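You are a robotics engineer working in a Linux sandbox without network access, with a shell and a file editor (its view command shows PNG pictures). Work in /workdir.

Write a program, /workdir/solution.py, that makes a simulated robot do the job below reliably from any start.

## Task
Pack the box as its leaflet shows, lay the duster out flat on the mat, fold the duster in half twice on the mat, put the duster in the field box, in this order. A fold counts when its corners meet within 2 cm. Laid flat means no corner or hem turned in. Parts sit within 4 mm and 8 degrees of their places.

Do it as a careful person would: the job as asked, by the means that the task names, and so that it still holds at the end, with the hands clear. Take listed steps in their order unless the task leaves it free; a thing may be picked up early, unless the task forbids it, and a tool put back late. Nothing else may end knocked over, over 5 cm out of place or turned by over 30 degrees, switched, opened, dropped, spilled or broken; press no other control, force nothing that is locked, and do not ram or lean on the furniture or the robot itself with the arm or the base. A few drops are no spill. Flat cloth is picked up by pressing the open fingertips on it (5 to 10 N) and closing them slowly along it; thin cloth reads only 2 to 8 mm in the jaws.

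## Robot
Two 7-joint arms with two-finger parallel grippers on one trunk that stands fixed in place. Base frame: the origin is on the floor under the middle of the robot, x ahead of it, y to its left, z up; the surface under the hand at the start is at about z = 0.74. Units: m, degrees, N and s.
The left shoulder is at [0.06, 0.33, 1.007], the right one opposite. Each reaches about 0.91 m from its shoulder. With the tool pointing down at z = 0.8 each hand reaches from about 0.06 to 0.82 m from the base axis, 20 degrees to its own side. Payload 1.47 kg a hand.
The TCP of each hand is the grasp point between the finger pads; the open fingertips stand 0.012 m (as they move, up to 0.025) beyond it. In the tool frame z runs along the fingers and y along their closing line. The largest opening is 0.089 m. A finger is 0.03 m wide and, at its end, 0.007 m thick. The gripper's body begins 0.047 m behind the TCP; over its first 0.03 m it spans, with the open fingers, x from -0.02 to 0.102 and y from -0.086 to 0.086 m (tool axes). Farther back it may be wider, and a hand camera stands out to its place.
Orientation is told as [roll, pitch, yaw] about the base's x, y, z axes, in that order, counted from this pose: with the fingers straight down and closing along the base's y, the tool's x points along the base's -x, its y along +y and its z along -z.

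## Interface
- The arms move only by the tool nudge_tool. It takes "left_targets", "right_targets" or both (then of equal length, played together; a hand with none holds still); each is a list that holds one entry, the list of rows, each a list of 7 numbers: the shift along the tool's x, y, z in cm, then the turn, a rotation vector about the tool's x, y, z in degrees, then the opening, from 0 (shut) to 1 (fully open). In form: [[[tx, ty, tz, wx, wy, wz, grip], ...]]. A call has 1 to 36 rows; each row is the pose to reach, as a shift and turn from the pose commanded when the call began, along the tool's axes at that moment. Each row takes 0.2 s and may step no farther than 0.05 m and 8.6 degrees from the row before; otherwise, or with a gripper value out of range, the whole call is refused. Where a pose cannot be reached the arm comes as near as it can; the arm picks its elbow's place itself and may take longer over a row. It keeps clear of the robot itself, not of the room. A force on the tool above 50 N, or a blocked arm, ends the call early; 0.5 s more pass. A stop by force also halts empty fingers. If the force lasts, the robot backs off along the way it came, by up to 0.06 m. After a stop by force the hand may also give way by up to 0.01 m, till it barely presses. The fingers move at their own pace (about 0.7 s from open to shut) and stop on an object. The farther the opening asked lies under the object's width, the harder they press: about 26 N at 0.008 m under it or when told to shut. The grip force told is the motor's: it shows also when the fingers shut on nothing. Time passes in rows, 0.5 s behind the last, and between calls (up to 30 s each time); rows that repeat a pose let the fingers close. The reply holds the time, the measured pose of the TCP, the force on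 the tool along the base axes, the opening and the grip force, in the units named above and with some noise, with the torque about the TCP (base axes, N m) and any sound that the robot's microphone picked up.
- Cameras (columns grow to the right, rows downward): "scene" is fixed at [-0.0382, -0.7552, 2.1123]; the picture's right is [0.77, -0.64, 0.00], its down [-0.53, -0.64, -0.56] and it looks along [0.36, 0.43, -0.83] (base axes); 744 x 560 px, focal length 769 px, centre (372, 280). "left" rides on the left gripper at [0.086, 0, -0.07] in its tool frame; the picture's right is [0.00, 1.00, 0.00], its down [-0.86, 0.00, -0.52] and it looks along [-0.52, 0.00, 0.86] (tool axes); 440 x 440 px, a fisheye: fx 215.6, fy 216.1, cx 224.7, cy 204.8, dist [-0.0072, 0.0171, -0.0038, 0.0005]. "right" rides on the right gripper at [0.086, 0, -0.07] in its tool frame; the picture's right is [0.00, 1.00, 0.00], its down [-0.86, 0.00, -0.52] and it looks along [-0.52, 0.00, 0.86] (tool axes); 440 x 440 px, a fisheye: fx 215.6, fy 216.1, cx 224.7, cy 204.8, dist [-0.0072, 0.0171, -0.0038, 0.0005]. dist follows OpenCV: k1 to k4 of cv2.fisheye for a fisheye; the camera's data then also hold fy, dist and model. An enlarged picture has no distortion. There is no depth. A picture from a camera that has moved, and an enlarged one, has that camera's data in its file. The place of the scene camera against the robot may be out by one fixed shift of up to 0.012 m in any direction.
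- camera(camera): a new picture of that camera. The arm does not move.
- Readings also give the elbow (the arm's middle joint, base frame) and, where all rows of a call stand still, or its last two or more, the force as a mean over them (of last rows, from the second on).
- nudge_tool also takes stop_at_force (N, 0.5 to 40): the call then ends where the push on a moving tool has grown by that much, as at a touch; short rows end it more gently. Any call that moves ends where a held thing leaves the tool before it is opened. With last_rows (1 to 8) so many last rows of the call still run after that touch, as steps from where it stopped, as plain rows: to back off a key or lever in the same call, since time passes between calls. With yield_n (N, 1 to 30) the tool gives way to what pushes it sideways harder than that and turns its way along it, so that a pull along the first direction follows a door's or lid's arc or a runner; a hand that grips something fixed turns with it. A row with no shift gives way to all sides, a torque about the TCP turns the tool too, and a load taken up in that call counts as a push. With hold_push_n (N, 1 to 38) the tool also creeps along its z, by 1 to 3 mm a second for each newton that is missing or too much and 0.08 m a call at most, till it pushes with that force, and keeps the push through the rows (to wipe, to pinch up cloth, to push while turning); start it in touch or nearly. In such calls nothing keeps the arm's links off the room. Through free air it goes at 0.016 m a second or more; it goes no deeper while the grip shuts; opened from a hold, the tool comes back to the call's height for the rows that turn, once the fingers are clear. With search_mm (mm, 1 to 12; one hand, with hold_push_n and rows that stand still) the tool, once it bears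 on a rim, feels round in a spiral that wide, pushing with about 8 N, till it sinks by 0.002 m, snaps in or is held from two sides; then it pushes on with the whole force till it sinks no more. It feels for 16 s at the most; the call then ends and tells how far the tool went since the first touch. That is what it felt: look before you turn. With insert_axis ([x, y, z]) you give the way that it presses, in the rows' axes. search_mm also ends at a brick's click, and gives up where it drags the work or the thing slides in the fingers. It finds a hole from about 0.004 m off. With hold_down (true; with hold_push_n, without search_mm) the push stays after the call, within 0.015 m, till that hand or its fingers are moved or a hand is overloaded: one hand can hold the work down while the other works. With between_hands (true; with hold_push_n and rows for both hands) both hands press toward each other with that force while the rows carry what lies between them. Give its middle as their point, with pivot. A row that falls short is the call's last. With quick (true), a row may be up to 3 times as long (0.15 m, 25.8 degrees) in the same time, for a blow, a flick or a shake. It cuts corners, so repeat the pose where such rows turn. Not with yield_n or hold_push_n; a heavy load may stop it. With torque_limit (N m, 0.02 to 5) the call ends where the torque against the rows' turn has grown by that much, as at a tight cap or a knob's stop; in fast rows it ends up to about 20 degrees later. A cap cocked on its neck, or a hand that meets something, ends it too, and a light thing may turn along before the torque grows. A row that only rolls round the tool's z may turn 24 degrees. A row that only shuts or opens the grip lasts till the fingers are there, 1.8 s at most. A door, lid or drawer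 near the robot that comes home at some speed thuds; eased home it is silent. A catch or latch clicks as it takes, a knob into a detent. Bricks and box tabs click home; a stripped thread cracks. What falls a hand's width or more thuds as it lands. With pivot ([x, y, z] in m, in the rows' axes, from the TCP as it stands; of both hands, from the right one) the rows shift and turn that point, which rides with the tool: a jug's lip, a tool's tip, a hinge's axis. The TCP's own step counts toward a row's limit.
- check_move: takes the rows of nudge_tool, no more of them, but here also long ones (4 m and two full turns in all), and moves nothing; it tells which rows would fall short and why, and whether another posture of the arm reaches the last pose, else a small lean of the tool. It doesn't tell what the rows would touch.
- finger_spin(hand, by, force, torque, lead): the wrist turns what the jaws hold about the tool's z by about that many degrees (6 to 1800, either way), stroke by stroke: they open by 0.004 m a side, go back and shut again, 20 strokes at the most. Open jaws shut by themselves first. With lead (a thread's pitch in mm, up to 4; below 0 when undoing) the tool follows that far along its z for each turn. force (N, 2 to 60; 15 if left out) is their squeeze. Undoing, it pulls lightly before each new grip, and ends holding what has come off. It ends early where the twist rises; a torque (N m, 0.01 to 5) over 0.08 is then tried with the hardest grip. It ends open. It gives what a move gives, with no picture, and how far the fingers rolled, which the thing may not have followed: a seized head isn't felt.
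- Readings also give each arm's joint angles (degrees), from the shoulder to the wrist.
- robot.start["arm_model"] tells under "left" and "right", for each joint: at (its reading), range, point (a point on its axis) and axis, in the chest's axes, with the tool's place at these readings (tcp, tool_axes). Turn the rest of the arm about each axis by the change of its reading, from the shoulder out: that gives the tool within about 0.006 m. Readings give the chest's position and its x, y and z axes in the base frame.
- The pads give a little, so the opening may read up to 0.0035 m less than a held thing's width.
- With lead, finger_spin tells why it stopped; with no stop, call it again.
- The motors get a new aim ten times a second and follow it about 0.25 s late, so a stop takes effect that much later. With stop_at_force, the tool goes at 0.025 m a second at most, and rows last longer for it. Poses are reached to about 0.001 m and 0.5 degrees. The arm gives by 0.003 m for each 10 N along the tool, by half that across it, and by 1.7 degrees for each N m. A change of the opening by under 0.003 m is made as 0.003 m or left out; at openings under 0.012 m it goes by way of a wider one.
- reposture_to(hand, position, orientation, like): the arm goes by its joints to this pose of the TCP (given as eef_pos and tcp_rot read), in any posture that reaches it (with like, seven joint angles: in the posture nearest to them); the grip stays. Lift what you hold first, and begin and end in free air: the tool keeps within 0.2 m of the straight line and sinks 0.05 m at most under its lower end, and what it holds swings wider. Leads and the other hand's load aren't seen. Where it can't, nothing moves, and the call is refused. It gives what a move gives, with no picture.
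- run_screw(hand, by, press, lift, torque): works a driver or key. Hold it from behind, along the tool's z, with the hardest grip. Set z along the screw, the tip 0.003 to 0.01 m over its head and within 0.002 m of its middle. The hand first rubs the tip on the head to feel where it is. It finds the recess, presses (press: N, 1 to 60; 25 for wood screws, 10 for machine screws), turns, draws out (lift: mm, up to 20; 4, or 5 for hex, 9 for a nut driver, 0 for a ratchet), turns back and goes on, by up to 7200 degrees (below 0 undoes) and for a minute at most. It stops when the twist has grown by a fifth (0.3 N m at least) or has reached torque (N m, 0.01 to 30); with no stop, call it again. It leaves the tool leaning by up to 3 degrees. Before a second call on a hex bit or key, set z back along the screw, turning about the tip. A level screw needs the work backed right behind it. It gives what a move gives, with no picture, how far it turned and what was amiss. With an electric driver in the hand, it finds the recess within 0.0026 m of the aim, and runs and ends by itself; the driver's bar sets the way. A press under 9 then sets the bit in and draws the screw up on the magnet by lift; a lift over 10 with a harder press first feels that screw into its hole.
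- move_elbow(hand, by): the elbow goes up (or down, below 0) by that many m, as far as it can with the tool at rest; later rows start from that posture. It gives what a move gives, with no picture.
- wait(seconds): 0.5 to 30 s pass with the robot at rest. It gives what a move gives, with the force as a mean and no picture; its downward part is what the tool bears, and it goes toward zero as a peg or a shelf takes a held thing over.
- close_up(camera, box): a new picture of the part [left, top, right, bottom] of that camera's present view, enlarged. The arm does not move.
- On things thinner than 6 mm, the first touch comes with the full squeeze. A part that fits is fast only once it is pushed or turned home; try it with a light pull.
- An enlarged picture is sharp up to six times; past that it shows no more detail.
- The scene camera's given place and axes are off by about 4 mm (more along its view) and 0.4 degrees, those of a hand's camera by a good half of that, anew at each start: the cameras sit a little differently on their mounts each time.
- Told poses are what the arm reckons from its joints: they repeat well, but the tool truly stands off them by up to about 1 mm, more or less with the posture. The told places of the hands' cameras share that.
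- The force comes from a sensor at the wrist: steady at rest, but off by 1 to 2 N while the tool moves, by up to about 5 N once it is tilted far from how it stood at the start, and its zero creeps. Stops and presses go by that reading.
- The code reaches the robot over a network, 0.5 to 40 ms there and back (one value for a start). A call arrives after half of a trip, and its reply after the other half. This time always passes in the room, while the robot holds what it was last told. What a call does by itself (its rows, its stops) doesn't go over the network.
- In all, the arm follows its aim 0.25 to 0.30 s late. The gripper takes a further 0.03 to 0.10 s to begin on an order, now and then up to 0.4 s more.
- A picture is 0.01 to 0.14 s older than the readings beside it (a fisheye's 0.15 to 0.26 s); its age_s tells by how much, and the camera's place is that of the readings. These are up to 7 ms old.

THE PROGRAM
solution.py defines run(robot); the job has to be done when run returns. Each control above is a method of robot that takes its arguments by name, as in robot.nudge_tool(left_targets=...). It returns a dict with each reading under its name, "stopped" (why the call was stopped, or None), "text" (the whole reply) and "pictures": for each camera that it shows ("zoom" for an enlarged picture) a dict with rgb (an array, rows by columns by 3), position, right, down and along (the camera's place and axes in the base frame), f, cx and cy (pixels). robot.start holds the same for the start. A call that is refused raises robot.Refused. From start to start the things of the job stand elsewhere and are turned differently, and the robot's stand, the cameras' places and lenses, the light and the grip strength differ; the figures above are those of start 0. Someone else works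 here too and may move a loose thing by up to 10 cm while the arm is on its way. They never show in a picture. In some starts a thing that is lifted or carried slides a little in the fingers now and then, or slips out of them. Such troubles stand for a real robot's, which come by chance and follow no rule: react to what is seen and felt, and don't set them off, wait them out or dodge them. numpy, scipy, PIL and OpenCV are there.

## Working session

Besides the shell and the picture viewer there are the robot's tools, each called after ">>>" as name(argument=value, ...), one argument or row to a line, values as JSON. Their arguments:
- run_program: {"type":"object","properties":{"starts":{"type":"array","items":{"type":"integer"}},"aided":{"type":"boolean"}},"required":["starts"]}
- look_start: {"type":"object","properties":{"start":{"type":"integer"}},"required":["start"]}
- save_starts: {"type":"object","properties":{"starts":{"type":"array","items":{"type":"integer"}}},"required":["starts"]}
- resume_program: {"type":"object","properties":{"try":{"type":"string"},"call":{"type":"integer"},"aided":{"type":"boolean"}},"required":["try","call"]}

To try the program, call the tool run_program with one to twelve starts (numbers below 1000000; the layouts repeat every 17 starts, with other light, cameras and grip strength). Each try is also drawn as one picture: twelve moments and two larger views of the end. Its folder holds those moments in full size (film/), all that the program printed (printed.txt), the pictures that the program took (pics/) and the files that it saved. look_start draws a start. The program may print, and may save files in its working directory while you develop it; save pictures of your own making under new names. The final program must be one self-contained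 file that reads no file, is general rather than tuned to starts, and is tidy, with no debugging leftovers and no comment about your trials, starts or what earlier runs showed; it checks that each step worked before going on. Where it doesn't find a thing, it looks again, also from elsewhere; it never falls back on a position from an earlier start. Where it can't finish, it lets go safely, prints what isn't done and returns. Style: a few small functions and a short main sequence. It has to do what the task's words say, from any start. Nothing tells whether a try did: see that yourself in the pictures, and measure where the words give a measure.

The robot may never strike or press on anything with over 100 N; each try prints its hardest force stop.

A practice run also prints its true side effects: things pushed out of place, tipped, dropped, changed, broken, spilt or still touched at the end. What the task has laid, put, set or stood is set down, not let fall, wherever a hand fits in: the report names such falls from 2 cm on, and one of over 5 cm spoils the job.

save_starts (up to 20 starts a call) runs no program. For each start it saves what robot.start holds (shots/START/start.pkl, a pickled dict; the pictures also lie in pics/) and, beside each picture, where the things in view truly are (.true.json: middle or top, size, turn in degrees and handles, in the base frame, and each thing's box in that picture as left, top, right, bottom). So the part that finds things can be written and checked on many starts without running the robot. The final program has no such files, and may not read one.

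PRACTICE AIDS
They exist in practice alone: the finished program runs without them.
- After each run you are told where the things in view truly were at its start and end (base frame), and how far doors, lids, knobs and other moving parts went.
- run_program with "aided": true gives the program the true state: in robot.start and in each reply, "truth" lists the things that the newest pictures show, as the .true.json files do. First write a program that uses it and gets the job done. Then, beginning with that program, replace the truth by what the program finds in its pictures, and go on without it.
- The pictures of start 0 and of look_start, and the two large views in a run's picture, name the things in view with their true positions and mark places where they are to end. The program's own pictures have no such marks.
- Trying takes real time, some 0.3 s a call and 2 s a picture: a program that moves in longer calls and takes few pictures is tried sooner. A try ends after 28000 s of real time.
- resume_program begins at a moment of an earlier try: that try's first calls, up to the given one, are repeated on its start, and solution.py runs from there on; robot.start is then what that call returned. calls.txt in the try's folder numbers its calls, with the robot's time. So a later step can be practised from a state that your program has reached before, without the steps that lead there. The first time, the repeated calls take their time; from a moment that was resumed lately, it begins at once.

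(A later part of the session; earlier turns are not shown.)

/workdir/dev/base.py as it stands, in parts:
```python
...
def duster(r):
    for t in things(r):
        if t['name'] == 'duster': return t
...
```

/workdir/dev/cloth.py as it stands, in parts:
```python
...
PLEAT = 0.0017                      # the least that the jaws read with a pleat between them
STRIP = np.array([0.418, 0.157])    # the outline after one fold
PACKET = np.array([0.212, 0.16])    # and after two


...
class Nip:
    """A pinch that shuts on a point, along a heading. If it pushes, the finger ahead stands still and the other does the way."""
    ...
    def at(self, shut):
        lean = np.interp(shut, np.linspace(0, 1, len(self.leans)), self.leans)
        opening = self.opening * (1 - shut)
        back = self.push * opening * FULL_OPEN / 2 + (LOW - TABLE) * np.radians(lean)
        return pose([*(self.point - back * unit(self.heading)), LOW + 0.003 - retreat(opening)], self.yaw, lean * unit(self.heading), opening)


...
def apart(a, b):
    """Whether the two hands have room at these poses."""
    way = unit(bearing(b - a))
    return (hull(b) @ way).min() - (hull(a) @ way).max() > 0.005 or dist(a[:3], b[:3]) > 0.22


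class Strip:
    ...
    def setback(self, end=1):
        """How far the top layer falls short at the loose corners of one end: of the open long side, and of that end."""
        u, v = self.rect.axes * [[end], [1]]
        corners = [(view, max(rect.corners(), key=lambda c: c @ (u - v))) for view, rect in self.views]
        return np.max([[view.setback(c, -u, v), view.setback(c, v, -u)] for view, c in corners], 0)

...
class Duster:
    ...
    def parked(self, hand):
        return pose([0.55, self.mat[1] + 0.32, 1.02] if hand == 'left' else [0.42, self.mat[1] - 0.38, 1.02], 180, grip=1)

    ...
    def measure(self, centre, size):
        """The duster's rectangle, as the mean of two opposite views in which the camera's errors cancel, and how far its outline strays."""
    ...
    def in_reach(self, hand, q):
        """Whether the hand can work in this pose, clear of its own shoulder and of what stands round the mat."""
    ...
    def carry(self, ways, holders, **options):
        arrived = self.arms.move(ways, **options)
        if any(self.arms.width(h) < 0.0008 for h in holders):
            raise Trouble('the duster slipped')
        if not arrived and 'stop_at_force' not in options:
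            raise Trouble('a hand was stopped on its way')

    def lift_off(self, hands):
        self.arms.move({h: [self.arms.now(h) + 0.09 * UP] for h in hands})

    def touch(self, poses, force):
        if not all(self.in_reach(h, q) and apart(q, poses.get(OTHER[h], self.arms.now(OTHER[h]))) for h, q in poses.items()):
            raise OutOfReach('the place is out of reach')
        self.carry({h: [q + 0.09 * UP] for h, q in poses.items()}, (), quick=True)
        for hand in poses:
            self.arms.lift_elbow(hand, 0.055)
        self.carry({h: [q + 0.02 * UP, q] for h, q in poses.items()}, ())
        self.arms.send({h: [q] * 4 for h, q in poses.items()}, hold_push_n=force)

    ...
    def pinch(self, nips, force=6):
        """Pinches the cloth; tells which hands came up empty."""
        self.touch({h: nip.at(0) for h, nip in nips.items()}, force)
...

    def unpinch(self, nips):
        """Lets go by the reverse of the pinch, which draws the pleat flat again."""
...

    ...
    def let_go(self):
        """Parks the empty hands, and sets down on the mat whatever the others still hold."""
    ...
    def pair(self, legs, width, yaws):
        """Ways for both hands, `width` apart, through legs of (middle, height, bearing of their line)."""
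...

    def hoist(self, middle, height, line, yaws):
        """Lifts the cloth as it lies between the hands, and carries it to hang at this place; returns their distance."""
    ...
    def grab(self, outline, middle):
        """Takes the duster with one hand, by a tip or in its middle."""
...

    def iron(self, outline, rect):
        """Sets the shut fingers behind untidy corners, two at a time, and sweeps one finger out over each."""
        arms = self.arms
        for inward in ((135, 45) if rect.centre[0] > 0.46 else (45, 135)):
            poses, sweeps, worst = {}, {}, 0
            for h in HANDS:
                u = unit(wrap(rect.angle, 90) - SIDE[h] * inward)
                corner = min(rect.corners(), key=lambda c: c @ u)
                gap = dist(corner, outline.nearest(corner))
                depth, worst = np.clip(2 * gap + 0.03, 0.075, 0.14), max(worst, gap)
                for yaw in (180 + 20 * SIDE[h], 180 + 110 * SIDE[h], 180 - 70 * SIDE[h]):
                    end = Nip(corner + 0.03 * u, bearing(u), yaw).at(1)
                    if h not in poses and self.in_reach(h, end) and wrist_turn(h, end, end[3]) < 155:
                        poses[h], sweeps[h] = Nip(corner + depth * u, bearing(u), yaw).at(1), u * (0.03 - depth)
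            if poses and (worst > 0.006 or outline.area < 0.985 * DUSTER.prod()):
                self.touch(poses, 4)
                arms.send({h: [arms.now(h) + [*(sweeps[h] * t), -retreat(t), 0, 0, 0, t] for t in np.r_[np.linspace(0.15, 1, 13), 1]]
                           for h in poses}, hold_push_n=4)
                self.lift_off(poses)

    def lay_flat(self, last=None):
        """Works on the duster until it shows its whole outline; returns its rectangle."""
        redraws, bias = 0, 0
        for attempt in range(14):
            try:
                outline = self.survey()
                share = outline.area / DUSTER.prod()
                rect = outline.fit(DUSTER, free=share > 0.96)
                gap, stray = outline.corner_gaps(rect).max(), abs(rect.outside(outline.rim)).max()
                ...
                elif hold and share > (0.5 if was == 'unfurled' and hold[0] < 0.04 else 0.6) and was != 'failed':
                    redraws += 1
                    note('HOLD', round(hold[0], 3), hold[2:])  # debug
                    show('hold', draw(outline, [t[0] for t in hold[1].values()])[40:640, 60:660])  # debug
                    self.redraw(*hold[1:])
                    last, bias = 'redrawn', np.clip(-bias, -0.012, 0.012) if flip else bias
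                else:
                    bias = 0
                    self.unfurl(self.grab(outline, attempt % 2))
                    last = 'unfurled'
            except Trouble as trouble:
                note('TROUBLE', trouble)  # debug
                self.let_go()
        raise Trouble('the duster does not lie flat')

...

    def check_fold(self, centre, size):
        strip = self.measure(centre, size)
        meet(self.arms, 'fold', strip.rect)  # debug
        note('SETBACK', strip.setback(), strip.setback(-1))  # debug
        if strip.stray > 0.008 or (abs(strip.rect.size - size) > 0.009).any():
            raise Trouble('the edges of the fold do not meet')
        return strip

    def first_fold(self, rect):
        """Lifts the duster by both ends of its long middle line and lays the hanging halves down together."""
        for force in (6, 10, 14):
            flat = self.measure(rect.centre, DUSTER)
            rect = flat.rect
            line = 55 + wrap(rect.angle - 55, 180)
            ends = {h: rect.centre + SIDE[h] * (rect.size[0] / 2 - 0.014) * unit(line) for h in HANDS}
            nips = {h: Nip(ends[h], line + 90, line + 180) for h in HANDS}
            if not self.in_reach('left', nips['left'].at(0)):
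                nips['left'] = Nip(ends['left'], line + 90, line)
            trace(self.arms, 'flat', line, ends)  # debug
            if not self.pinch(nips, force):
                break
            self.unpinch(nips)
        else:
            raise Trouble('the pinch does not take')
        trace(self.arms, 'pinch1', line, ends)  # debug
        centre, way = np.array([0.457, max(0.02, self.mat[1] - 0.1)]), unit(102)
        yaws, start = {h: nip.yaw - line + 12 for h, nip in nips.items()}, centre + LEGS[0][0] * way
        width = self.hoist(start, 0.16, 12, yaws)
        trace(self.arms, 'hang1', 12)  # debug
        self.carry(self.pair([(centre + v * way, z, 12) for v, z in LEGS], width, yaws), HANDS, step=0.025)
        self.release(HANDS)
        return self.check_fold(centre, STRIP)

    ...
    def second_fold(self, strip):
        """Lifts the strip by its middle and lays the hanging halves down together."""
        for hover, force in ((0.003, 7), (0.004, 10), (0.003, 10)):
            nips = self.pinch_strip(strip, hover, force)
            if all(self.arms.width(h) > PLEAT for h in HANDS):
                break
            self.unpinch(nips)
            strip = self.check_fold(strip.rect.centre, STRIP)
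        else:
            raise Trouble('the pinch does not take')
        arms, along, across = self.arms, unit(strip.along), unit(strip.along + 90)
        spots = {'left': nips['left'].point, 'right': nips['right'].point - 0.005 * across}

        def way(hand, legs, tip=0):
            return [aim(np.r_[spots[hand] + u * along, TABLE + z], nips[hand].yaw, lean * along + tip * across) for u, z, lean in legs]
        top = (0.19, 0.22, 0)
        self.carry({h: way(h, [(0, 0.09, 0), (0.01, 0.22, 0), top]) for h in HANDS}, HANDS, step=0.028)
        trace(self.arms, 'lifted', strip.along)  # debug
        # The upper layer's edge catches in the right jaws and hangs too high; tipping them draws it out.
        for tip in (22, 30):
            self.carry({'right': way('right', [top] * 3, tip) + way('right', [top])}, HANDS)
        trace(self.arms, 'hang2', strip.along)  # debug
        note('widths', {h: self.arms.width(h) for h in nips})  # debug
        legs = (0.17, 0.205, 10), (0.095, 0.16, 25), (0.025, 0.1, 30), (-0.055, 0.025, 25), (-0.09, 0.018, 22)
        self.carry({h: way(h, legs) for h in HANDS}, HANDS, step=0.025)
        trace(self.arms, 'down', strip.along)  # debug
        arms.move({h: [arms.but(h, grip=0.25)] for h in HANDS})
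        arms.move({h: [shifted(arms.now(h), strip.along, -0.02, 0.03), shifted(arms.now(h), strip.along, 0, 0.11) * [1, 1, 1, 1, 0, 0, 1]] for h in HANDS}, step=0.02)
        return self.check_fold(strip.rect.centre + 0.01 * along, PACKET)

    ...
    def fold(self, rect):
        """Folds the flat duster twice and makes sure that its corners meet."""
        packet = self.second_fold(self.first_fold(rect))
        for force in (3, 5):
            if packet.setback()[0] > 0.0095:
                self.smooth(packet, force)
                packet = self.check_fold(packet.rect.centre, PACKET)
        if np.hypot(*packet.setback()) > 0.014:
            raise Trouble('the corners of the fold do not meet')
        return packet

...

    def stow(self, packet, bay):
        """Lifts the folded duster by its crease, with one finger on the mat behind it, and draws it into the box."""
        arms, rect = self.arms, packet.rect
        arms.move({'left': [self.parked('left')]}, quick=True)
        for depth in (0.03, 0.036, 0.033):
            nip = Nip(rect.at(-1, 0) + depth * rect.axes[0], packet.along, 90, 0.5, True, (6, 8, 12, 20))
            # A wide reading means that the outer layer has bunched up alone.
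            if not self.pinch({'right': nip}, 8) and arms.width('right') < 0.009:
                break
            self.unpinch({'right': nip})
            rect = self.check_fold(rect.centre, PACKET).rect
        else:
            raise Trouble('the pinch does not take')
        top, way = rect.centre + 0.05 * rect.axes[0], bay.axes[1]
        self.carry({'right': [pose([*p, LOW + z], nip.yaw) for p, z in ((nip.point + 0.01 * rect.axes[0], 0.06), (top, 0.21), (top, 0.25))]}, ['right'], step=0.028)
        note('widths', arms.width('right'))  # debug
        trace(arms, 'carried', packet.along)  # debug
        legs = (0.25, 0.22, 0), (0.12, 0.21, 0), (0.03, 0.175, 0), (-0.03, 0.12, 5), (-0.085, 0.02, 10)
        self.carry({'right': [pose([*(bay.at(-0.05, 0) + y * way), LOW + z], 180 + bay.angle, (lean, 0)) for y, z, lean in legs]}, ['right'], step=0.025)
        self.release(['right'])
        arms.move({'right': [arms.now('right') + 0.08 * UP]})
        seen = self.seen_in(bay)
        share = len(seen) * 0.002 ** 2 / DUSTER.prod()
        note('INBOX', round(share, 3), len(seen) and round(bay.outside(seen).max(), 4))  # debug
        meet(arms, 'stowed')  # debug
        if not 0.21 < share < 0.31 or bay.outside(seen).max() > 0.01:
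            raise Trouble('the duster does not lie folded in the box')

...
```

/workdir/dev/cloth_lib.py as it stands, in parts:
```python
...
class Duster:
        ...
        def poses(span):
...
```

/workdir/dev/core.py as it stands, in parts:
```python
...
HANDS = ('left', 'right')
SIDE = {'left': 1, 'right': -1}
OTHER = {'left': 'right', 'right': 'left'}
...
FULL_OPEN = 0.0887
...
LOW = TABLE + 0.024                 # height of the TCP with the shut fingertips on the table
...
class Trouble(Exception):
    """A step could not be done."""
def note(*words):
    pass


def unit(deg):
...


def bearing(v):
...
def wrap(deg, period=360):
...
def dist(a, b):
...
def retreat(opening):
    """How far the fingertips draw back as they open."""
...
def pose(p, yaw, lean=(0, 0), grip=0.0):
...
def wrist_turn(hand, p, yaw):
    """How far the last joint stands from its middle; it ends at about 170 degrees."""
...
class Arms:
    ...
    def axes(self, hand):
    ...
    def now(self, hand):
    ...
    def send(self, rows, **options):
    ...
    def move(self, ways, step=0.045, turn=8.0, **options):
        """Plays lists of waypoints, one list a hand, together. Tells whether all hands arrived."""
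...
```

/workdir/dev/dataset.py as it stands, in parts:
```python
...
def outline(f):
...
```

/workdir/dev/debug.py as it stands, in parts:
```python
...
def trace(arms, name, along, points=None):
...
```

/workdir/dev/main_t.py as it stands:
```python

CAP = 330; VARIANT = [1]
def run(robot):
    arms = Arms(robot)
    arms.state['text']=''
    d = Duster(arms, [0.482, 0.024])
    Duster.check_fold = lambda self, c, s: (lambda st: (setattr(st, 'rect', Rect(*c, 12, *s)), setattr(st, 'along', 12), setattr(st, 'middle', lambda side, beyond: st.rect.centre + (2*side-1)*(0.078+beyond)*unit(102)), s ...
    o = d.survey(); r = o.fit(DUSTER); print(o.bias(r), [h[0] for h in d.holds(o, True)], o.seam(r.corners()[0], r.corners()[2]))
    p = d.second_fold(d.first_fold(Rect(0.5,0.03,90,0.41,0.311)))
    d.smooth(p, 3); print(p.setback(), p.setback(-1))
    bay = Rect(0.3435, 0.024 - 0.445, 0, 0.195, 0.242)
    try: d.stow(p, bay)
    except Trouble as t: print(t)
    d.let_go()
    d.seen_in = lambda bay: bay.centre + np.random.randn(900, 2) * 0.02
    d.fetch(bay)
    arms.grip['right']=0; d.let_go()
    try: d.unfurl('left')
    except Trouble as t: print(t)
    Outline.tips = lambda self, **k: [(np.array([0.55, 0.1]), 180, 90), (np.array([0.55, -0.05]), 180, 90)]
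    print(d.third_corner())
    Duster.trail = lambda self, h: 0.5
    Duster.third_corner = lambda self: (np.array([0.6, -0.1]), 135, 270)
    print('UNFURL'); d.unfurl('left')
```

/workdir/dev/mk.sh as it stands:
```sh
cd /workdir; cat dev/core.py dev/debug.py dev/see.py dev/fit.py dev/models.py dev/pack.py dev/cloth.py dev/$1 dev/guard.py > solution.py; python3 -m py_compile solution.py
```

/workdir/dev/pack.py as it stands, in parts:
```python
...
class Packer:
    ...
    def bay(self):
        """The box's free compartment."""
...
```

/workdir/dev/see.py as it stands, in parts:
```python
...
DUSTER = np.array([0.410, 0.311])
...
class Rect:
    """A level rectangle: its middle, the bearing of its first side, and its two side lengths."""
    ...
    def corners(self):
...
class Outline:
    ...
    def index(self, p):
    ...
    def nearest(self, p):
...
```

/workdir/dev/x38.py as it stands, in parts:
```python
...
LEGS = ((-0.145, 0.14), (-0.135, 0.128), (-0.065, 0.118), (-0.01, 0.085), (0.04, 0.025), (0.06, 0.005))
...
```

```bash
cd /workdir/dev; python3 - <<'EOF'
def sub(f, a, b, n=1):
    s=open(f).read(); assert s.count(a)>=1, (f,a); open(f,'w').write(s.replace(a,b) if n==0 else s.replace(a,b,n))
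sub('cloth.py','''        self.carry(self.pair([(centre + v * way, z, 12) for v, z in LEGS], width, yaws), HANDS, step=0.025)
''','''        # The edges are dragged as soon as they touch the mat, so that a curled corner cannot roll under.
        legs = (-0.145, 0.14), (-0.135, 0.128), (-0.065, 0.118), (-0.01, 0.085), (0.04, 0.025), (0.06, 0.005)
        self.carry(self.pair([(centre + v * way, z, 12) for v, z in legs], width, yaws), HANDS, step=0.025)
''')
sub('cloth.py','''        yaws, start = {h: nip.yaw - line + 12 for h, nip in nips.items()}, centre + LEGS[0][0] * way
        width = self.hoist(start, 0.16, 12, yaws)
''','''        yaws = {h: nip.yaw - line + 12 for h, nip in nips.items()}
        width = self.hoist(centre - 0.145 * way, 0.16, 12, yaws)
''')
sub('cloth.py','''STRIP = np.array([0.418, 0.157])    # the outline after one fold
PACKET = np.array([0.212, 0.16])    # and after two
''','')
sub('cloth.py','''    def check_fold(self, centre, size):
        strip = self.measure(centre, size)
''','''    def check_fold(self, centre, limit):
        """Measures the folded duster. Where its layers lie askew, its outline strays or outgrows the limit."""
        strip = self.measure(centre, limit - 0.005)
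        strip.limit = limit
''')
sub('cloth.py','''        note('SETBACK', strip.setback(), strip.setback(-1))  # debug
        if strip.stray > 0.008 or (abs(strip.rect.size - size) > 0.009).any():
''','''        note('SETBACK', strip.setback(), 'spare', (limit - strip.rect.size).round(4) * 1000)  # debug
        if strip.stray > 0.008 or (abs(strip.rect.size - limit + 0.008) > 0.008 + LAX).any():
''')
sub('cloth.py','return self.check_fold(centre, STRIP)','return self.check_fold(centre, rect.size * [1, 0.5] + [0.012, 0.0028])')
sub('cloth.py','self.check_fold(strip.rect.centre, STRIP)','self.check_fold(strip.rect.centre, strip.limit)')
sub('cloth.py','self.check_fold(strip.rect.centre + 0.01 * along, PACKET)','self.check_fold(strip.rect.centre + 0.01 * along, strip.rect.size * [0.5, 1] + [0.008, 0.006])')
sub('cloth.py','self.check_fold(packet.rect.centre, PACKET)','self.check_fold(packet.rect.centre, packet.limit)')
sub('main.py','check_fold(packet.rect.centre, PACKET)','check_fold(packet.rect.centre, packet.limit)')
sub('x37.py','check_fold(packet.rect.centre, PACKET)','check_fold(packet.rect.centre, packet.limit)')
s=open('cloth.py').read()
a=s.index('    def stow(self'); b=s.index("        legs = (0.25, 0.22, 0)")
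s=s[:a]+'''    def pick_packet(self, packet):
        """Lifts the folded duster by its crease, with one finger on the mat behind it."""
        arms = self.arms

        def all_layers():
            """The outer layer alone reads thin, or thick if it has bunched up."""
            return 0.0023 < arms.width('right') < 0.0092
        for depth in (0.031, 0.037, 0.034):
            rect = packet.rect
            arms.move({'left': [self.parked('left')]}, quick=True)
            nip = Nip(rect.at(-1, 0) + depth * rect.axes[0], packet.along, 90, (depth + 0.014) / FULL_OPEN, True, (6, 8, 12, 20))
            self.pinch({'right': nip}, 8)
            if all_layers():
                break
            self.unpinch({'right': nip})
            packet = self.check_fold(rect.centre, packet.limit)
        top = rect.centre + 0.05 * rect.axes[0]
        if arms.grip['right'] == 0:
            legs = (nip.point + 0.01 * rect.axes[0], 0.06), (top, 0.21), (top, 0.25)
            self.carry({'right': [pose([*p, LOW + z], nip.yaw) for p, z in legs]}, ['right'], step=0.028)
        note('widths', arms.width('right'))  # debug
        trace(arms, 'carried', packet.along)  # debug
        if not all_layers():
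            raise Trouble('the pinch does not hold all layers')

    def stow(self, packet, bay):
        """Draws the folded duster into the box and makes sure that it lies there as it was folded."""
        arms, way = self.arms, bay.axes[1]
        self.pick_packet(packet)
'''+s[b:]
open('cloth.py','w').write(s)
sub('cloth.py','''        if not all(self.in_reach(h, q) and apart(q, poses.get(OTHER[h], self.arms.now(OTHER[h]))) for h, q in poses.items()):
''','''        if not all(self.in_reach(h, q) and apart(q, poses.get(OTHER[h], self.arms.now(OTHER[h]))) for h, q in poses.items()):
''')
s=open('cloth.py').read()
a=s.index('    def iron(self'); b=s.index("    def lay_flat")
s=s[:a]+'''    def sweep(self, strokes):
        """Sets the shut fingers down and sweeps one of them out; strokes are {hand: (pose, way)}."""
        arms = self.arms
        arms.move({h: [self.parked(h) if h not in strokes else arms.now(h)] for h in HANDS}, quick=True)
        self.touch({h: q for h, (q, _) in strokes.items()}, 4)
        arms.send({h: [arms.now(h) + [*(way * t), -retreat(t), 0, 0, 0, t] for t in np.r_[np.linspace(0.15, 1, 13), 1]]
                   for h, (_, way) in strokes.items()}, hold_push_n=4)
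        self.lift_off(strokes)

    def iron(self, outline, rect):
        """Sweeps out over the untidy corners, two at a time where the hands have room."""
        for inward in ((135, 45) if rect.centre[0] > 0.46 else (45, 135)):
            strokes, worst = {}, 0
            for h in HANDS:
                u = unit(wrap(rect.angle, 90) - SIDE[h] * inward)
                corner = min(rect.corners(), key=lambda c: c @ u)
                gap = dist(corner, outline.nearest(corner))
                depth, worst = np.clip(2 * gap + 0.03, 0.075, 0.14), max(worst, gap)
                for yaw in (180 + 20 * SIDE[h], 180 + 110 * SIDE[h], 180 - 70 * SIDE[h]):
                    start, end = (Nip(corner + d * u, bearing(u), yaw).at(1) for d in (depth, 0.03))
                    if self.in_reach(h, start) and self.in_reach(h, end) and wrist_turn(h, end, end[3]) < 155:
                        strokes.setdefault(h, (start, u * (0.03 - depth)))
            if worst > 0.006 or outline.area < 0.985 * DUSTER.prod():
                together = len(strokes) == 2 and apart(*(q for q, _ in strokes.values()))
                for group in [strokes] if together else [{h: stroke} for h, stroke in strokes.items()]:
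                    self.sweep(group)

'''+s[b:]
open('cloth.py','w').write(s)
sub('cloth.py','''        arms.move({h: [self.parked(h) if h not in strokes else arms.now(h)] for h in HANDS}, quick=True)
''','''        for hand in set(HANDS) - set(strokes):
            arms.move({hand: [self.parked(hand)]}, quick=True)
''')
sub('cloth.py','self.grab(outline, attempt % 2)','self.grab(outline, attempt % 4 == 3)')
sub('x37.py','CAP = 330','CAP = 270\nLAX = 0.004')
sub('main_t.py','CAP = 330;','CAP = 330; LAX = 0;')
sub('main_t.py',"setattr(st, 'along', 12),","setattr(st, 'along', 12), setattr(st, 'limit', s),")
EOF
cat >> main_t.py <<'EOF'
    d.let_go(); d.iron(o, Rect(0.47, 0.03, 0, 0.45, 0.32)); d.iron(o, Rect(0.47, 0.03, 0, 0.42, 0.29)); print('ironed')
EOF
sh mk.sh main_t.py && python3 fake.py | uniq | tail -30; tail -5 /workdir/tmp/fake/log.txt | cut -c1-200; sh mk.sh x37.py
```

```text
-3.1509602346768695e-06 [np.float64(0.022627645611619535), np.float64(0.022691890298794357)] 0.0
[0. 0.] [0. 0.]
the duster does not lie folded in the box
the place is out of reach
(array([0.55, 0.1 ]), 180, 270)
UNFURL
ironed
sim 269.00000000000006 calls 142
ELBOW right [0.0411, -0.2028, 1.2761] 262.4
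  [1s sim 263.5] 3 rows l [0.55, 0.344, 1.02] [0.0, 0.0, 180.0] F [0.0, 0.0, 0.0] w 0.0887 e [0.09, 0.31, 1.3] q7 -2 | r [0.359, -0.016, 0.767] [0.0, 0.0, 135.0] F [0.0, 0.0, 0.0] w 0.003 e [0.04, -0.
  [1s sim 264.8] 4 rows l [0.55, 0.344, 1.02] [0.0, 0.0, 180.0] F [0.0, 0.0, 0.0] w 0.0887 e [0.09, 0.31, 1.3] q7 -2 | r [0.359, -0.016, 0.767] [0.0, 0.0, 135.0] F [0.0, 0.0, 0.0] w 0.003 e [0.04, -0.
  [1s sim 268.1] 14 rows l [0.55, 0.344, 1.02] [0.0, 0.0, 180.0] F [0.0, 0.0, 0.0] w 0.0887 e [0.09, 0.31, 1.3] q7 -2 | r [0.2812, -0.0938, 0.754] [0.0, 0.0, 135.0] F [0.0, 0.0, 0.0] w 0.0887 e [0.04,
  [1s sim 269.0] 2 rows l [0.55, 0.344, 1.02] [0.0, 0.0, 180.0] F [0.0, 0.0, 0.0] w 0.0887 e [0.09, 0.31, 1.3] q7 -2 | r [0.2812, -0.0938, 0.844] [0.0, 0.0, 135.0] F [0.0, 0.0, 0.0] w 0.0887 e [0.04, 
```

>>> run_program(
  starts=[78,79,81,82,83,84,85,86,87,88,89,90],
  aided=true,
)

```text
start 78: the program ran to its end; ended at 345 s after 202 calls; force stops 0; side effects: none; picture: runs/092_start78/film.png
truly, at the start (base frame, m): flight pack middle [0.562, -0.365, 0.795], turned 36.0 degrees; flight pack middle [0.653, -0.39, 0.795], turned -30.0 degrees; glue bottle middle [0.546, -0.492, 0.791], turned 172.0 degrees; propeller tube middle [0.584, -0.287, 0.807], turned -164.0 degrees; cell checker middle [0.676, -0.285, 0.778], turned 1.0 degrees; duster middle [0.607, 0.083, 0.761], its own corners [[0.535, 0.173, 0.741], [0.513, 0.097, 0.752], [0.699, -0.016, 0.741], [0.605, 0.16, 0.762]], 20% lying open; mat top [0.482, 0.074, 0.74], turned -90.0 degrees; field box top [0.343, -0.371, 0.746], turned -90.0 degrees; charging chart middle [0.243, -0.714, 0.873], turned 0.0 degrees; field box middle [0.375, -0.371, 0.763], turned -90.0 degrees
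truly, at the end (base frame, m): flight pack middle [0.562, -0.365, 0.795], turned 36.0 degrees; flight pack middle [0.653, -0.39, 0.795], turned -30.0 degrees; glue bottle middle [0.546, -0.492, 0.791], turned 172.0 degrees; propeller tube middle [0.584, -0.287, 0.807], turned -164.0 degrees; cell checker middle [0.676, -0.285, 0.778], turned 1.0 degrees; duster middle [0.479, -0.011, 0.744], its own corners [[0.586, -0.085, 0.741], [0.587, -0.065, 0.754], [0.582, -0.071, 0.741], [0.586, -0.075, 0.743]], 27% lying open; mat top [0.482, 0.074, 0.74], turned -90.0 degrees; field box top [0.343, -0.371, 0.746], turned -90.0 degrees; field box middle [0.375, -0.371, 0.763], turned -90.0 degrees; folded teal t-shirt middle [0.378, 0.511, 0.771], turned -89.0 degrees; folded teal t-shirt middle [0.376, 0.503, 0.75], turned -91.0 degrees

start 79: the program ran to its end; ended at 281 s after 146 calls; force stops 0; side effects: none; picture: runs/092_start79/film.png
truly, at the start (base frame, m): flight pack middle [0.565, -0.413, 0.795], turned 140.0 degrees; flight pack middle [0.63, -0.5, 0.795], turned -115.0 degrees; glue bottle middle [0.603, -0.306, 0.791], turned 177.0 degrees; propeller tube middle [0.642, -0.443, 0.807], turned 72.0 degrees; cell checker middle [0.551, -0.535, 0.778], turned -132.0 degrees; duster middle [0.612, 0.044, 0.761], its own corners [[0.545, 0.13, 0.741], [0.513, 0.06, 0.741], [0.718, -0.068, 0.751], [0.62, 0.104, 0.741]], 19% lying open; mat top [0.482, 0.024, 0.74], turned -90.0 degrees; field box top [0.343, -0.421, 0.746], turned -90.0 degrees; charging chart middle [0.243, -0.764, 0.873], turned 0.0 degrees; field box middle [0.375, -0.421, 0.763], turned -90.0 degrees; folded teal t-shirt middle [0.378, 0.461, 0.771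], turned -89.0 degrees
truly, at the end (base frame, m): flight pack middle [0.565, -0.413, 0.795], turned 140.0 degrees; flight pack middle [0.63, -0.5, 0.795], turned -115.0 degrees; glue bottle middle [0.603, -0.306, 0.791], turned 177.0 degrees; propeller tube middle [0.642, -0.443, 0.807], turned 72.0 degrees; cell checker middle [0.551, -0.535, 0.778], turned -132.0 degrees; duster middle [0.463, 0.035, 0.741], its own corners [[0.255, -0.127, 0.741], [0.272, 0.163, 0.754], [0.666, 0.193, 0.741], [0.667, -0.113, 0.753]], 99% lying open; mat top [0.482, 0.024, 0.74], turned -90.0 degrees; field box top [0.343, -0.421, 0.746], turned -90.0 degrees; field box middle [0.375, -0.421, 0.763], turned -90.0 degrees; folded teal t-shirt middle [0.378, 0.461, 0.771], turned -89.0 degrees; folded teal t-shirt middle [0.376, 0.453, 0.75], turned -91.0 degrees; field box leaflet middle [0.819, -0.304, 0.873], turned -88.0 degrees; carton of wheels middle [0.937, 0.31, 1.236], turned -88.0 degrees

start 81: the program ran to its end; ended at 388 s after 222 calls; force stops 0; side effects: none; picture: runs/092_start81/film.png
truly, at the start (base frame, m): flight pack middle [0.549, -0.445, 0.795], turned -122.0 degrees; flight pack middle [0.637, -0.526, 0.795], turned -45.0 degrees; glue bottle middle [0.576, -0.574, 0.791], turned 91.0 degrees; propeller tube middle [0.627, -0.343, 0.807], turned 84.0 degrees; cell checker middle [0.632, -0.464, 0.778], turned -45.0 degrees; duster middle [0.625, 0.031, 0.759], its own corners [[0.564, 0.107, 0.741], [0.533, 0.048, 0.741], [0.745, -0.055, 0.741], [0.608, 0.099, 0.741]], 20% lying open; mat top [0.482, 0.024, 0.74], turned -90.0 degrees; field box top [0.343, -0.421, 0.746], turned -90.0 degrees; field box middle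 [0.375, -0.421, 0.763], turned -90.0 degrees
truly, at the end (base frame, m): flight pack middle [0.549, -0.445, 0.795], turned -122.0 degrees; flight pack middle [0.637, -0.526, 0.795], turned -45.0 degrees; glue bottle middle [0.576, -0.574, 0.791], turned 91.0 degrees; propeller tube middle [0.627, -0.343, 0.807], turned 84.0 degrees; cell checker middle [0.632, -0.464, 0.778], turned -45.0 degrees; duster middle [0.423, 0.041, 0.745], its own corners [[0.284, -0.149, 0.749], [0.592, -0.144, 0.749], [0.5, 0.25, 0.754], [0.323, 0.212, 0.749]], 82% lying open; mat top [0.482, 0.024, 0.74], turned -90.0 degrees; field box top [0.343, -0.421, 0.746], turned -90.0 degrees; field box middle [0.375, -0.421, 0.763], turned -90.0 degrees; folded teal t-shirt middle [0.378, 0.461, 0.771], turned -89.0 degrees; folded teal t-shirt middle [0.376, 0.453, 0.75], turned -91.0 degrees; carton of wheels middle [0.937, 0.31, 1.236], turned -88.0 degrees

start 82: the program ran to its end; ended at 370 s after 234 calls; force stops 0; side effects: none; picture: runs/092_start82/film.png
truly, at the start (base frame, m): flight pack middle [0.612, -0.393, 0.795], turned 9.0 degrees; flight pack middle [0.591, -0.238, 0.795], turned 98.0 degrees; glue bottle middle [0.561, -0.406, 0.791], turned 103.0 degrees; propeller tube middle [0.614, -0.469, 0.807], turned 176.0 degrees; cell checker middle [0.616, -0.285, 0.778], turned -98.0 degrees; duster middle [0.607, 0.073, 0.762], its own corners [[0.548, 0.164, 0.741], [0.511, 0.102, 0.744], [0.703, -0.046, 0.742], [0.595, 0.109, 0.802]], 21% lying open; mat top [0.482, 0.074, 0.74], turned -90.0 degrees; field box top [0.344, -0.371, 0.746], turned -90.0 degrees; field box middle [0.375, -0.371, 0.763], turned -90.0 degrees; field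 box leaflet middle [0.842, -0.282, 0.873], turned -84.0 degrees
truly, at the end (base frame, m): flight pack middle [0.612, -0.393, 0.795], turned 9.0 degrees; flight pack middle [0.591, -0.238, 0.795], turned 98.0 degrees; glue bottle middle [0.561, -0.406, 0.791], turned 103.0 degrees; propeller tube middle [0.614, -0.469, 0.807], turned 176.0 degrees; cell checker middle [0.616, -0.285, 0.778], turned -98.0 degrees; duster middle [0.489, 0.005, 0.744], its own corners [[0.594, -0.047, 0.741], [0.599, -0.052, 0.742], [0.6, -0.062, 0.747], [0.584, -0.063, 0.76]], 27% lying open; mat top [0.482, 0.074, 0.74], turned -90.0 degrees; field box top [0.344, -0.371, 0.746], turned -90.0 degrees; field box middle [0.375, -0.371, 0.763], turned -90.0 degrees; folded teal t-shirt middle [0.378, 0.511, 0.771], turned -89.0 degrees; folded teal t-shirt middle [0.376, 0.503, 0.75], turned -91.0 degrees

start 83: the program ran to its end; ended at 281 s after 162 calls; force stops 0; side effects: none; picture: runs/092_start83/film.png
truly, at the start (base frame, m): flight pack middle [0.558, -0.376, 0.795], turned 163.0 degrees; flight pack middle [0.67, -0.433, 0.795], turned 2.0 degrees; glue bottle middle [0.695, -0.307, 0.791], turned 88.0 degrees; propeller tube middle [0.64, -0.329, 0.807], turned -62.0 degrees; cell checker middle [0.545, -0.591, 0.778], turned 18.0 degrees; duster middle [0.614, 0.017, 0.761], its own corners [[0.553, 0.106, 0.741], [0.524, 0.035, 0.745], [0.737, -0.085, 0.741], [0.591, 0.059, 0.781]], 18% lying open; mat top [0.482, 0.024, 0.74], turned -90.0 degrees; field box top [0.343, -0.421, 0.746], turned -90.0 degrees; charging chart middle [0.243, -0.764, 0.873], turned 0.0 degrees; field box middle [0.375, -0.421, 0.763], turned -90.0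 degrees
truly, at the end (base frame, m): flight pack middle [0.558, -0.376, 0.795], turned 163.0 degrees; flight pack middle [0.67, -0.433, 0.795], turned 2.0 degrees; glue bottle middle [0.695, -0.307, 0.791], turned 88.0 degrees; propeller tube middle [0.64, -0.329, 0.807], turned -62.0 degrees; cell checker middle [0.545, -0.591, 0.778], turned 18.0 degrees; duster middle [0.457, 0.018, 0.745], its own corners [[0.584, -0.003, 0.752], [0.564, -0.046, 0.749], [0.561, -0.042, 0.749], [0.575, 0.0, 0.747]], 28% lying open; mat top [0.482, 0.024, 0.74], turned -90.0 degrees; field box top [0.343, -0.421, 0.746], turned -90.0 degrees; field box middle [0.375, -0.421, 0.763], turned -90.0 degrees; folded teal t-shirt middle [0.378, 0.461, 0.771], turned -89.0 degrees; folded teal t-shirt middle [0.376, 0.453, 0.75], turned -91.0 degrees

start 84: the program ran to its end; ended at 365 s after 205 calls; force stops 0; side effects: none; picture: runs/092_start84/film.png
truly, at the start (base frame, m): flight pack middle [0.552, -0.423, 0.795], turned -77.0 degrees; flight pack middle [0.62, -0.469, 0.795], turned 43.0 degrees; glue bottle middle [0.632, -0.526, 0.791], turned 77.0 degrees; propeller tube middle [0.649, -0.312, 0.807], turned 134.0 degrees; cell checker middle [0.557, -0.355, 0.778], turned -84.0 degrees; duster middle [0.622, 0.074, 0.762], its own corners [[0.565, 0.154, 0.741], [0.529, 0.101, 0.741], [0.732, -0.02, 0.745], [0.603, 0.13, 0.754]], 18% lying open; mat top [0.482, 0.024, 0.74], turned -90.0 degrees; field box top [0.343, -0.421, 0.746], turned -90.0 degrees; charging chart middle [0.243, -0.764, 0.873], turned 0.0 degrees; field box middle [0.375, -0.421, 0.763], turned -90.0 degrees
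truly, at the end (base frame, m): flight pack middle [0.552, -0.423, 0.795], turned -77.0 degrees; flight pack middle [0.62, -0.469, 0.795], turned 43.0 degrees; glue bottle middle [0.632, -0.526, 0.791], turned 77.0 degrees; propeller tube middle [0.649, -0.312, 0.807], turned 134.0 degrees; cell checker middle [0.557, -0.355, 0.778], turned -84.0 degrees; duster middle [0.409, 0.033, 0.752], its own corners [[0.266, -0.079, 0.743], [0.515, 0.069, 0.741], [0.421, 0.003, 0.757], [0.437, 0.062, 0.764]], 25% lying open; mat top [0.482, 0.024, 0.74], turned -90.0 degrees; field box top [0.343, -0.421, 0.746], turned -90.0 degrees; field box middle [0.375, -0.421, 0.763], turned -90.0 degrees; folded teal t-shirt middle [0.378, 0.461, 0.771], turned -89.0 degrees; folded teal t-shirt middle [0.376, 0.453, 0.75], turned -91.0 degrees

start 85: the program ran to its end; ended at 407 s after 248 calls; force stops 0; side effects: none; picture: runs/092_start85/film.png
truly, at the start (base frame, m): flight pack middle [0.559, -0.413, 0.795], turned 65.0 degrees; flight pack middle [0.642, -0.461, 0.795], turned 174.0 degrees; glue bottle middle [0.597, -0.539, 0.791], turned -156.0 degrees; propeller tube middle [0.635, -0.395, 0.807], turned -169.0 degrees; cell checker middle [0.542, -0.544, 0.778], turned 3.0 degrees; duster middle [0.694, 0.086, 0.761], its own corners [[0.65, 0.173, 0.741], [0.605, 0.092, 0.754], [0.756, -0.012, 0.8], [0.741, 0.162, 0.745]], 17% lying open; mat top [0.482, 0.024, 0.74], turned -90.0 degrees; field box top [0.344, -0.421, 0.746], turned -90.0 degrees; field box middle [0.375, -0.421, 0.763], turned -90.0 degrees; field box leaflet middle [0.807, -0.334, 0.873], turned -98.0 degrees
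truly, at the end (base frame, m): flight pack middle [0.559, -0.413, 0.795], turned 65.0 degrees; flight pack middle [0.642, -0.461, 0.795], turned 174.0 degrees; glue bottle middle [0.597, -0.539, 0.791], turned -156.0 degrees; propeller tube middle [0.635, -0.395, 0.807], turned -169.0 degrees; cell checker middle [0.542, -0.544, 0.778], turned 3.0 degrees; duster middle [0.344, -0.429, 0.751], its own corners [[0.415, -0.329, 0.747], [0.412, -0.322, 0.747], [0.42, -0.323, 0.76], [0.428, -0.35, 0.767]], 26% lying open; mat top [0.482, 0.024, 0.74], turned -90.0 degrees; field box top [0.344, -0.421, 0.746], turned -90.0 degrees; field box middle [0.375, -0.421, 0.763], turned -90.0 degrees; folded teal t-shirt middle [0.378, 0.461, 0.771], turned -89.0 degrees; folded teal t-shirt middle [0.376, 0.453, 0.75], turned -91.0 degrees; charging chart middle [0.243, -0.764, 0.873], turned 0.0 degrees

start 86: the program ran to its end; ended at 301 s after 183 calls; force stops 0; side effects: none; picture: runs/092_start86/film.png
truly, at the start (base frame, m): flight pack middle [0.572, -0.334, 0.795], turned -120.0 degrees; flight pack middle [0.675, -0.358, 0.795], turned 35.0 degrees; glue bottle middle [0.562, -0.432, 0.791], turned 102.0 degrees; propeller tube middle [0.646, -0.458, 0.807], turned 151.0 degrees; cell checker middle [0.619, -0.533, 0.778], turned 120.0 degrees; duster middle [0.592, 0.066, 0.761], its own corners [[0.542, 0.159, 0.741], [0.497, 0.099, 0.747], [0.696, -0.058, 0.741], [0.589, 0.12, 0.749]], 20% lying open; mat top [0.482, 0.024, 0.74], turned -90.0 degrees; field box top [0.343, -0.421, 0.746], turned -90.0 degrees; charging chart middle [0.243, -0.764, 0.873], turned 0.0 degrees; field box middle [0.375, -0.421, 0.763], turned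 -90.0 degrees
truly, at the end (base frame, m): flight pack middle [0.572, -0.334, 0.795], turned -120.0 degrees; flight pack middle [0.675, -0.358, 0.795], turned 35.0 degrees; glue bottle middle [0.562, -0.432, 0.791], turned 102.0 degrees; propeller tube middle [0.646, -0.458, 0.807], turned 151.0 degrees; cell checker middle [0.619, -0.533, 0.778], turned 120.0 degrees; duster middle [0.346, -0.425, 0.75], its own corners [[0.416, -0.319, 0.756], [0.415, -0.325, 0.76], [0.423, -0.332, 0.748], [0.419, -0.323, 0.751]], 26% lying open; mat top [0.482, 0.024, 0.74], turned -90.0 degrees; field box top [0.343, -0.421, 0.746], turned -90.0 degrees; field box middle [0.375, -0.421, 0.763], turned -90.0 degrees; folded teal t-shirt middle [0.378, 0.461, 0.771], turned -89.0 degrees; folded teal t-shirt middle [0.376, 0.453, 0.75], turned -91.0 degrees; charging chart middle [0.243, -0.764, 0.873], turned 0.0 degrees

start 87: the program ran to its end; ended at 405 s after 243 calls; force stops 0; side effects: none; picture: runs/092_start87/film.png
truly, at the start (base frame, m): flight pack middle [0.556, -0.217, 0.795], turned -31.0 degrees; flight pack middle [0.603, -0.375, 0.795], turned -69.0 degrees; glue bottle middle [0.565, -0.317, 0.791], turned 136.0 degrees; propeller tube middle [0.665, -0.21, 0.807], turned 82.0 degrees; cell checker middle [0.558, -0.449, 0.778], turned 124.0 degrees; duster middle [0.619, 0.193, 0.762], its own corners [[0.566, 0.287, 0.741], [0.531, 0.225, 0.753], [0.707, 0.058, 0.744], [0.609, 0.256, 0.763]], 20% lying open; mat top [0.482, 0.124, 0.74], turned -90.0 degrees; field box top [0.343, -0.321, 0.746], turned -90.0 degrees; charging chart middle [0.243, -0.664, 0.873], turned 0.0 degrees; field box middle [0.375, -0.321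, 0.763], turned -90.0 degrees
truly, at the end (base frame, m): flight pack middle [0.556, -0.217, 0.795], turned -31.0 degrees; flight pack middle [0.603, -0.375, 0.795], turned -69.0 degrees; glue bottle middle [0.565, -0.317, 0.791], turned 136.0 degrees; propeller tube middle [0.665, -0.21, 0.807], turned 82.0 degrees; cell checker middle [0.558, -0.449, 0.778], turned 124.0 degrees; duster middle [0.468, 0.01, 0.745], its own corners [[0.583, -0.048, 0.748], [0.572, -0.052, 0.754], [0.573, -0.049, 0.741], [0.579, -0.041, 0.745]], 26% lying open; mat top [0.482, 0.124, 0.74], turned -90.0 degrees; field box top [0.343, -0.321, 0.746], turned -90.0 degrees; field box middle [0.375, -0.321, 0.763], turned -90.0 degrees; folded teal t-shirt middle [0.378, 0.561, 0.771], turned -89.0 degrees; folded teal t-shirt middle [0.376, 0.553, 0.75], turned -91.0 degrees; carton of wheels middle [0.937, 0.41, 1.236], turned -88.0 degrees

start 88: the program ran to its end; ended at 363 s after 226 calls; force stops 0; side effects: none; picture: runs/092_start88/film.png
truly, at the start (base frame, m): flight pack middle [0.554, -0.442, 0.795], turned -119.0 degrees; flight pack middle [0.633, -0.552, 0.795], turned -25.0 degrees; glue bottle middle [0.626, -0.492, 0.791], turned 41.0 degrees; propeller tube middle [0.604, -0.364, 0.807], turned 176.0 degrees; cell checker middle [0.622, -0.287, 0.778], turned -72.0 degrees; duster middle [0.666, 0.005, 0.762], its own corners [[0.605, 0.087, 0.741], [0.569, 0.022, 0.747], [0.776, -0.113, 0.746], [0.716, 0.078, 0.741]], 19% lying open; mat top [0.482, 0.024, 0.74], turned -90.0 degrees; field box top [0.344, -0.421, 0.746], turned -90.0 degrees; field box middle [0.375, -0.421, 0.763], turned -90.0 degrees; field box leaflet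 middle [0.851, -0.352, 0.873], turned -82.0 degrees
truly, at the end (base frame, m): flight pack middle [0.554, -0.442, 0.795], turned -119.0 degrees; flight pack middle [0.633, -0.552, 0.795], turned -25.0 degrees; glue bottle middle [0.626, -0.492, 0.791], turned 41.0 degrees; propeller tube middle [0.604, -0.364, 0.807], turned 176.0 degrees; cell checker middle [0.622, -0.287, 0.778], turned -72.0 degrees; duster middle [0.48, 0.015, 0.743], its own corners [[0.589, -0.031, 0.741], [0.597, -0.033, 0.741], [0.599, -0.038, 0.745], [0.587, -0.038, 0.754]], 27% lying open; mat top [0.482, 0.024, 0.74], turned -90.0 degrees; field box top [0.344, -0.421, 0.746], turned -90.0 degrees; field box middle [0.375, -0.421, 0.763], turned -90.0 degrees; folded teal t-shirt middle [0.378, 0.461, 0.771], turned -89.0 degrees; folded teal t-shirt middle [0.376, 0.453, 0.75], turned -91.0 degrees

start 89: the program ran to its end; ended at 371 s after 223 calls; force stops 0; side effects: none; picture: runs/092_start89/film.png
truly, at the start (base frame, m): flight pack middle [0.573, -0.399, 0.795], turned -76.0 degrees; flight pack middle [0.629, -0.392, 0.795], turned -90.0 degrees; glue bottle middle [0.649, -0.498, 0.791], turned 60.0 degrees; propeller tube middle [0.657, -0.307, 0.807], turned -171.0 degrees; cell checker middle [0.582, -0.488, 0.778], turned 131.0 degrees; duster middle [0.688, 0.021, 0.763], its own corners [[0.624, 0.107, 0.741], [0.597, 0.017, 0.748], [0.799, -0.068, 0.741], [0.64, 0.078, 0.784]], 18% lying open; mat top [0.482, 0.024, 0.74], turned -90.0 degrees; field box top [0.343, -0.421, 0.746], turned -90.0 degrees; field box middle [0.375, -0.421, 0.763], turned -90.0 degrees; folded teal t-shirt middle [0.378, 0.461, 0.771], turned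 -89.0 degrees; folded teal t-shirt middle [0.376, 0.453, 0.75], turned -91.0 degrees
truly, at the end (base frame, m): flight pack middle [0.573, -0.399, 0.795], turned -76.0 degrees; flight pack middle [0.629, -0.392, 0.795], turned -90.0 degrees; glue bottle middle [0.649, -0.498, 0.791], turned 60.0 degrees; propeller tube middle [0.657, -0.307, 0.807], turned -171.0 degrees; cell checker middle [0.582, -0.488, 0.778], turned 131.0 degrees; duster middle [0.344, -0.431, 0.75], its own corners [[0.415, -0.326, 0.758], [0.414, -0.331, 0.758], [0.419, -0.335, 0.751], [0.417, -0.328, 0.754]], 26% lying open; mat top [0.482, 0.024, 0.74], turned -90.0 degrees; field box top [0.343, -0.421, 0.746], turned -90.0 degrees; field box middle [0.375, -0.421, 0.763], turned -90.0 degrees; folded teal t-shirt middle [0.378, 0.461, 0.771], turned -89.0 degrees; folded teal t-shirt middle [0.376, 0.453, 0.75], turned -91.0 degrees; charging chart middle [0.243, -0.764, 0.873], turned 0.0 degrees

start 90: the program ran to its end; ended at 361 s after 217 calls; force stops 0; side effects: none; picture: runs/092_start90/film.png
truly, at the start (base frame, m): flight pack middle [0.581, -0.298, 0.795], turned -87.0 degrees; flight pack middle [0.652, -0.301, 0.795], turned -133.0 degrees; glue bottle middle [0.556, -0.403, 0.791], turned -24.0 degrees; propeller tube middle [0.652, -0.373, 0.807], turned -107.0 degrees; cell checker middle [0.589, -0.534, 0.778], turned 133.0 degrees; duster middle [0.691, 0.079, 0.762], its own corners [[0.655, 0.162, 0.741], [0.601, 0.102, 0.741], [0.737, -0.06, 0.741], [0.664, 0.11, 0.79]], 17% lying open; mat top [0.482, 0.024, 0.74], turned -90.0 degrees; field box top [0.343, -0.421, 0.746], turned -90.0 degrees; field box middle [0.375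, -0.421, 0.763], turned -90.0 degrees; folded teal t-shirt middle [0.378, 0.461, 0.771], turned -89.0 degrees; folded teal t-shirt middle [0.376, 0.453, 0.75], turned -91.0 degrees
truly, at the end (base frame, m): flight pack middle [0.581, -0.298, 0.795], turned -87.0 degrees; flight pack middle [0.652, -0.301, 0.795], turned -133.0 degrees; glue bottle middle [0.556, -0.403, 0.791], turned -24.0 degrees; propeller tube middle [0.652, -0.373, 0.807], turned -107.0 degrees; cell checker middle [0.589, -0.534, 0.778], turned 133.0 degrees; duster middle [0.346, -0.429, 0.749], its own corners [[0.42, -0.334, 0.747], [0.419, -0.327, 0.747], [0.416, -0.323, 0.755], [0.408, -0.332, 0.763]], 26% lying open; mat top [0.482, 0.024, 0.74], turned -90.0 degrees; field box top [0.343, -0.421, 0.746], turned -90.0 degrees; field box middle [0.375, -0.421, 0.763], turned -90.0 degrees; folded teal t-shirt middle [0.378, 0.461, 0.771], turned -89.0 degrees; folded teal t-shirt middle [0.376, 0.453, 0.75], turned -91.0 degrees; charging chart middle [0.243, -0.764, 0.873], turned 0.0 degrees
```

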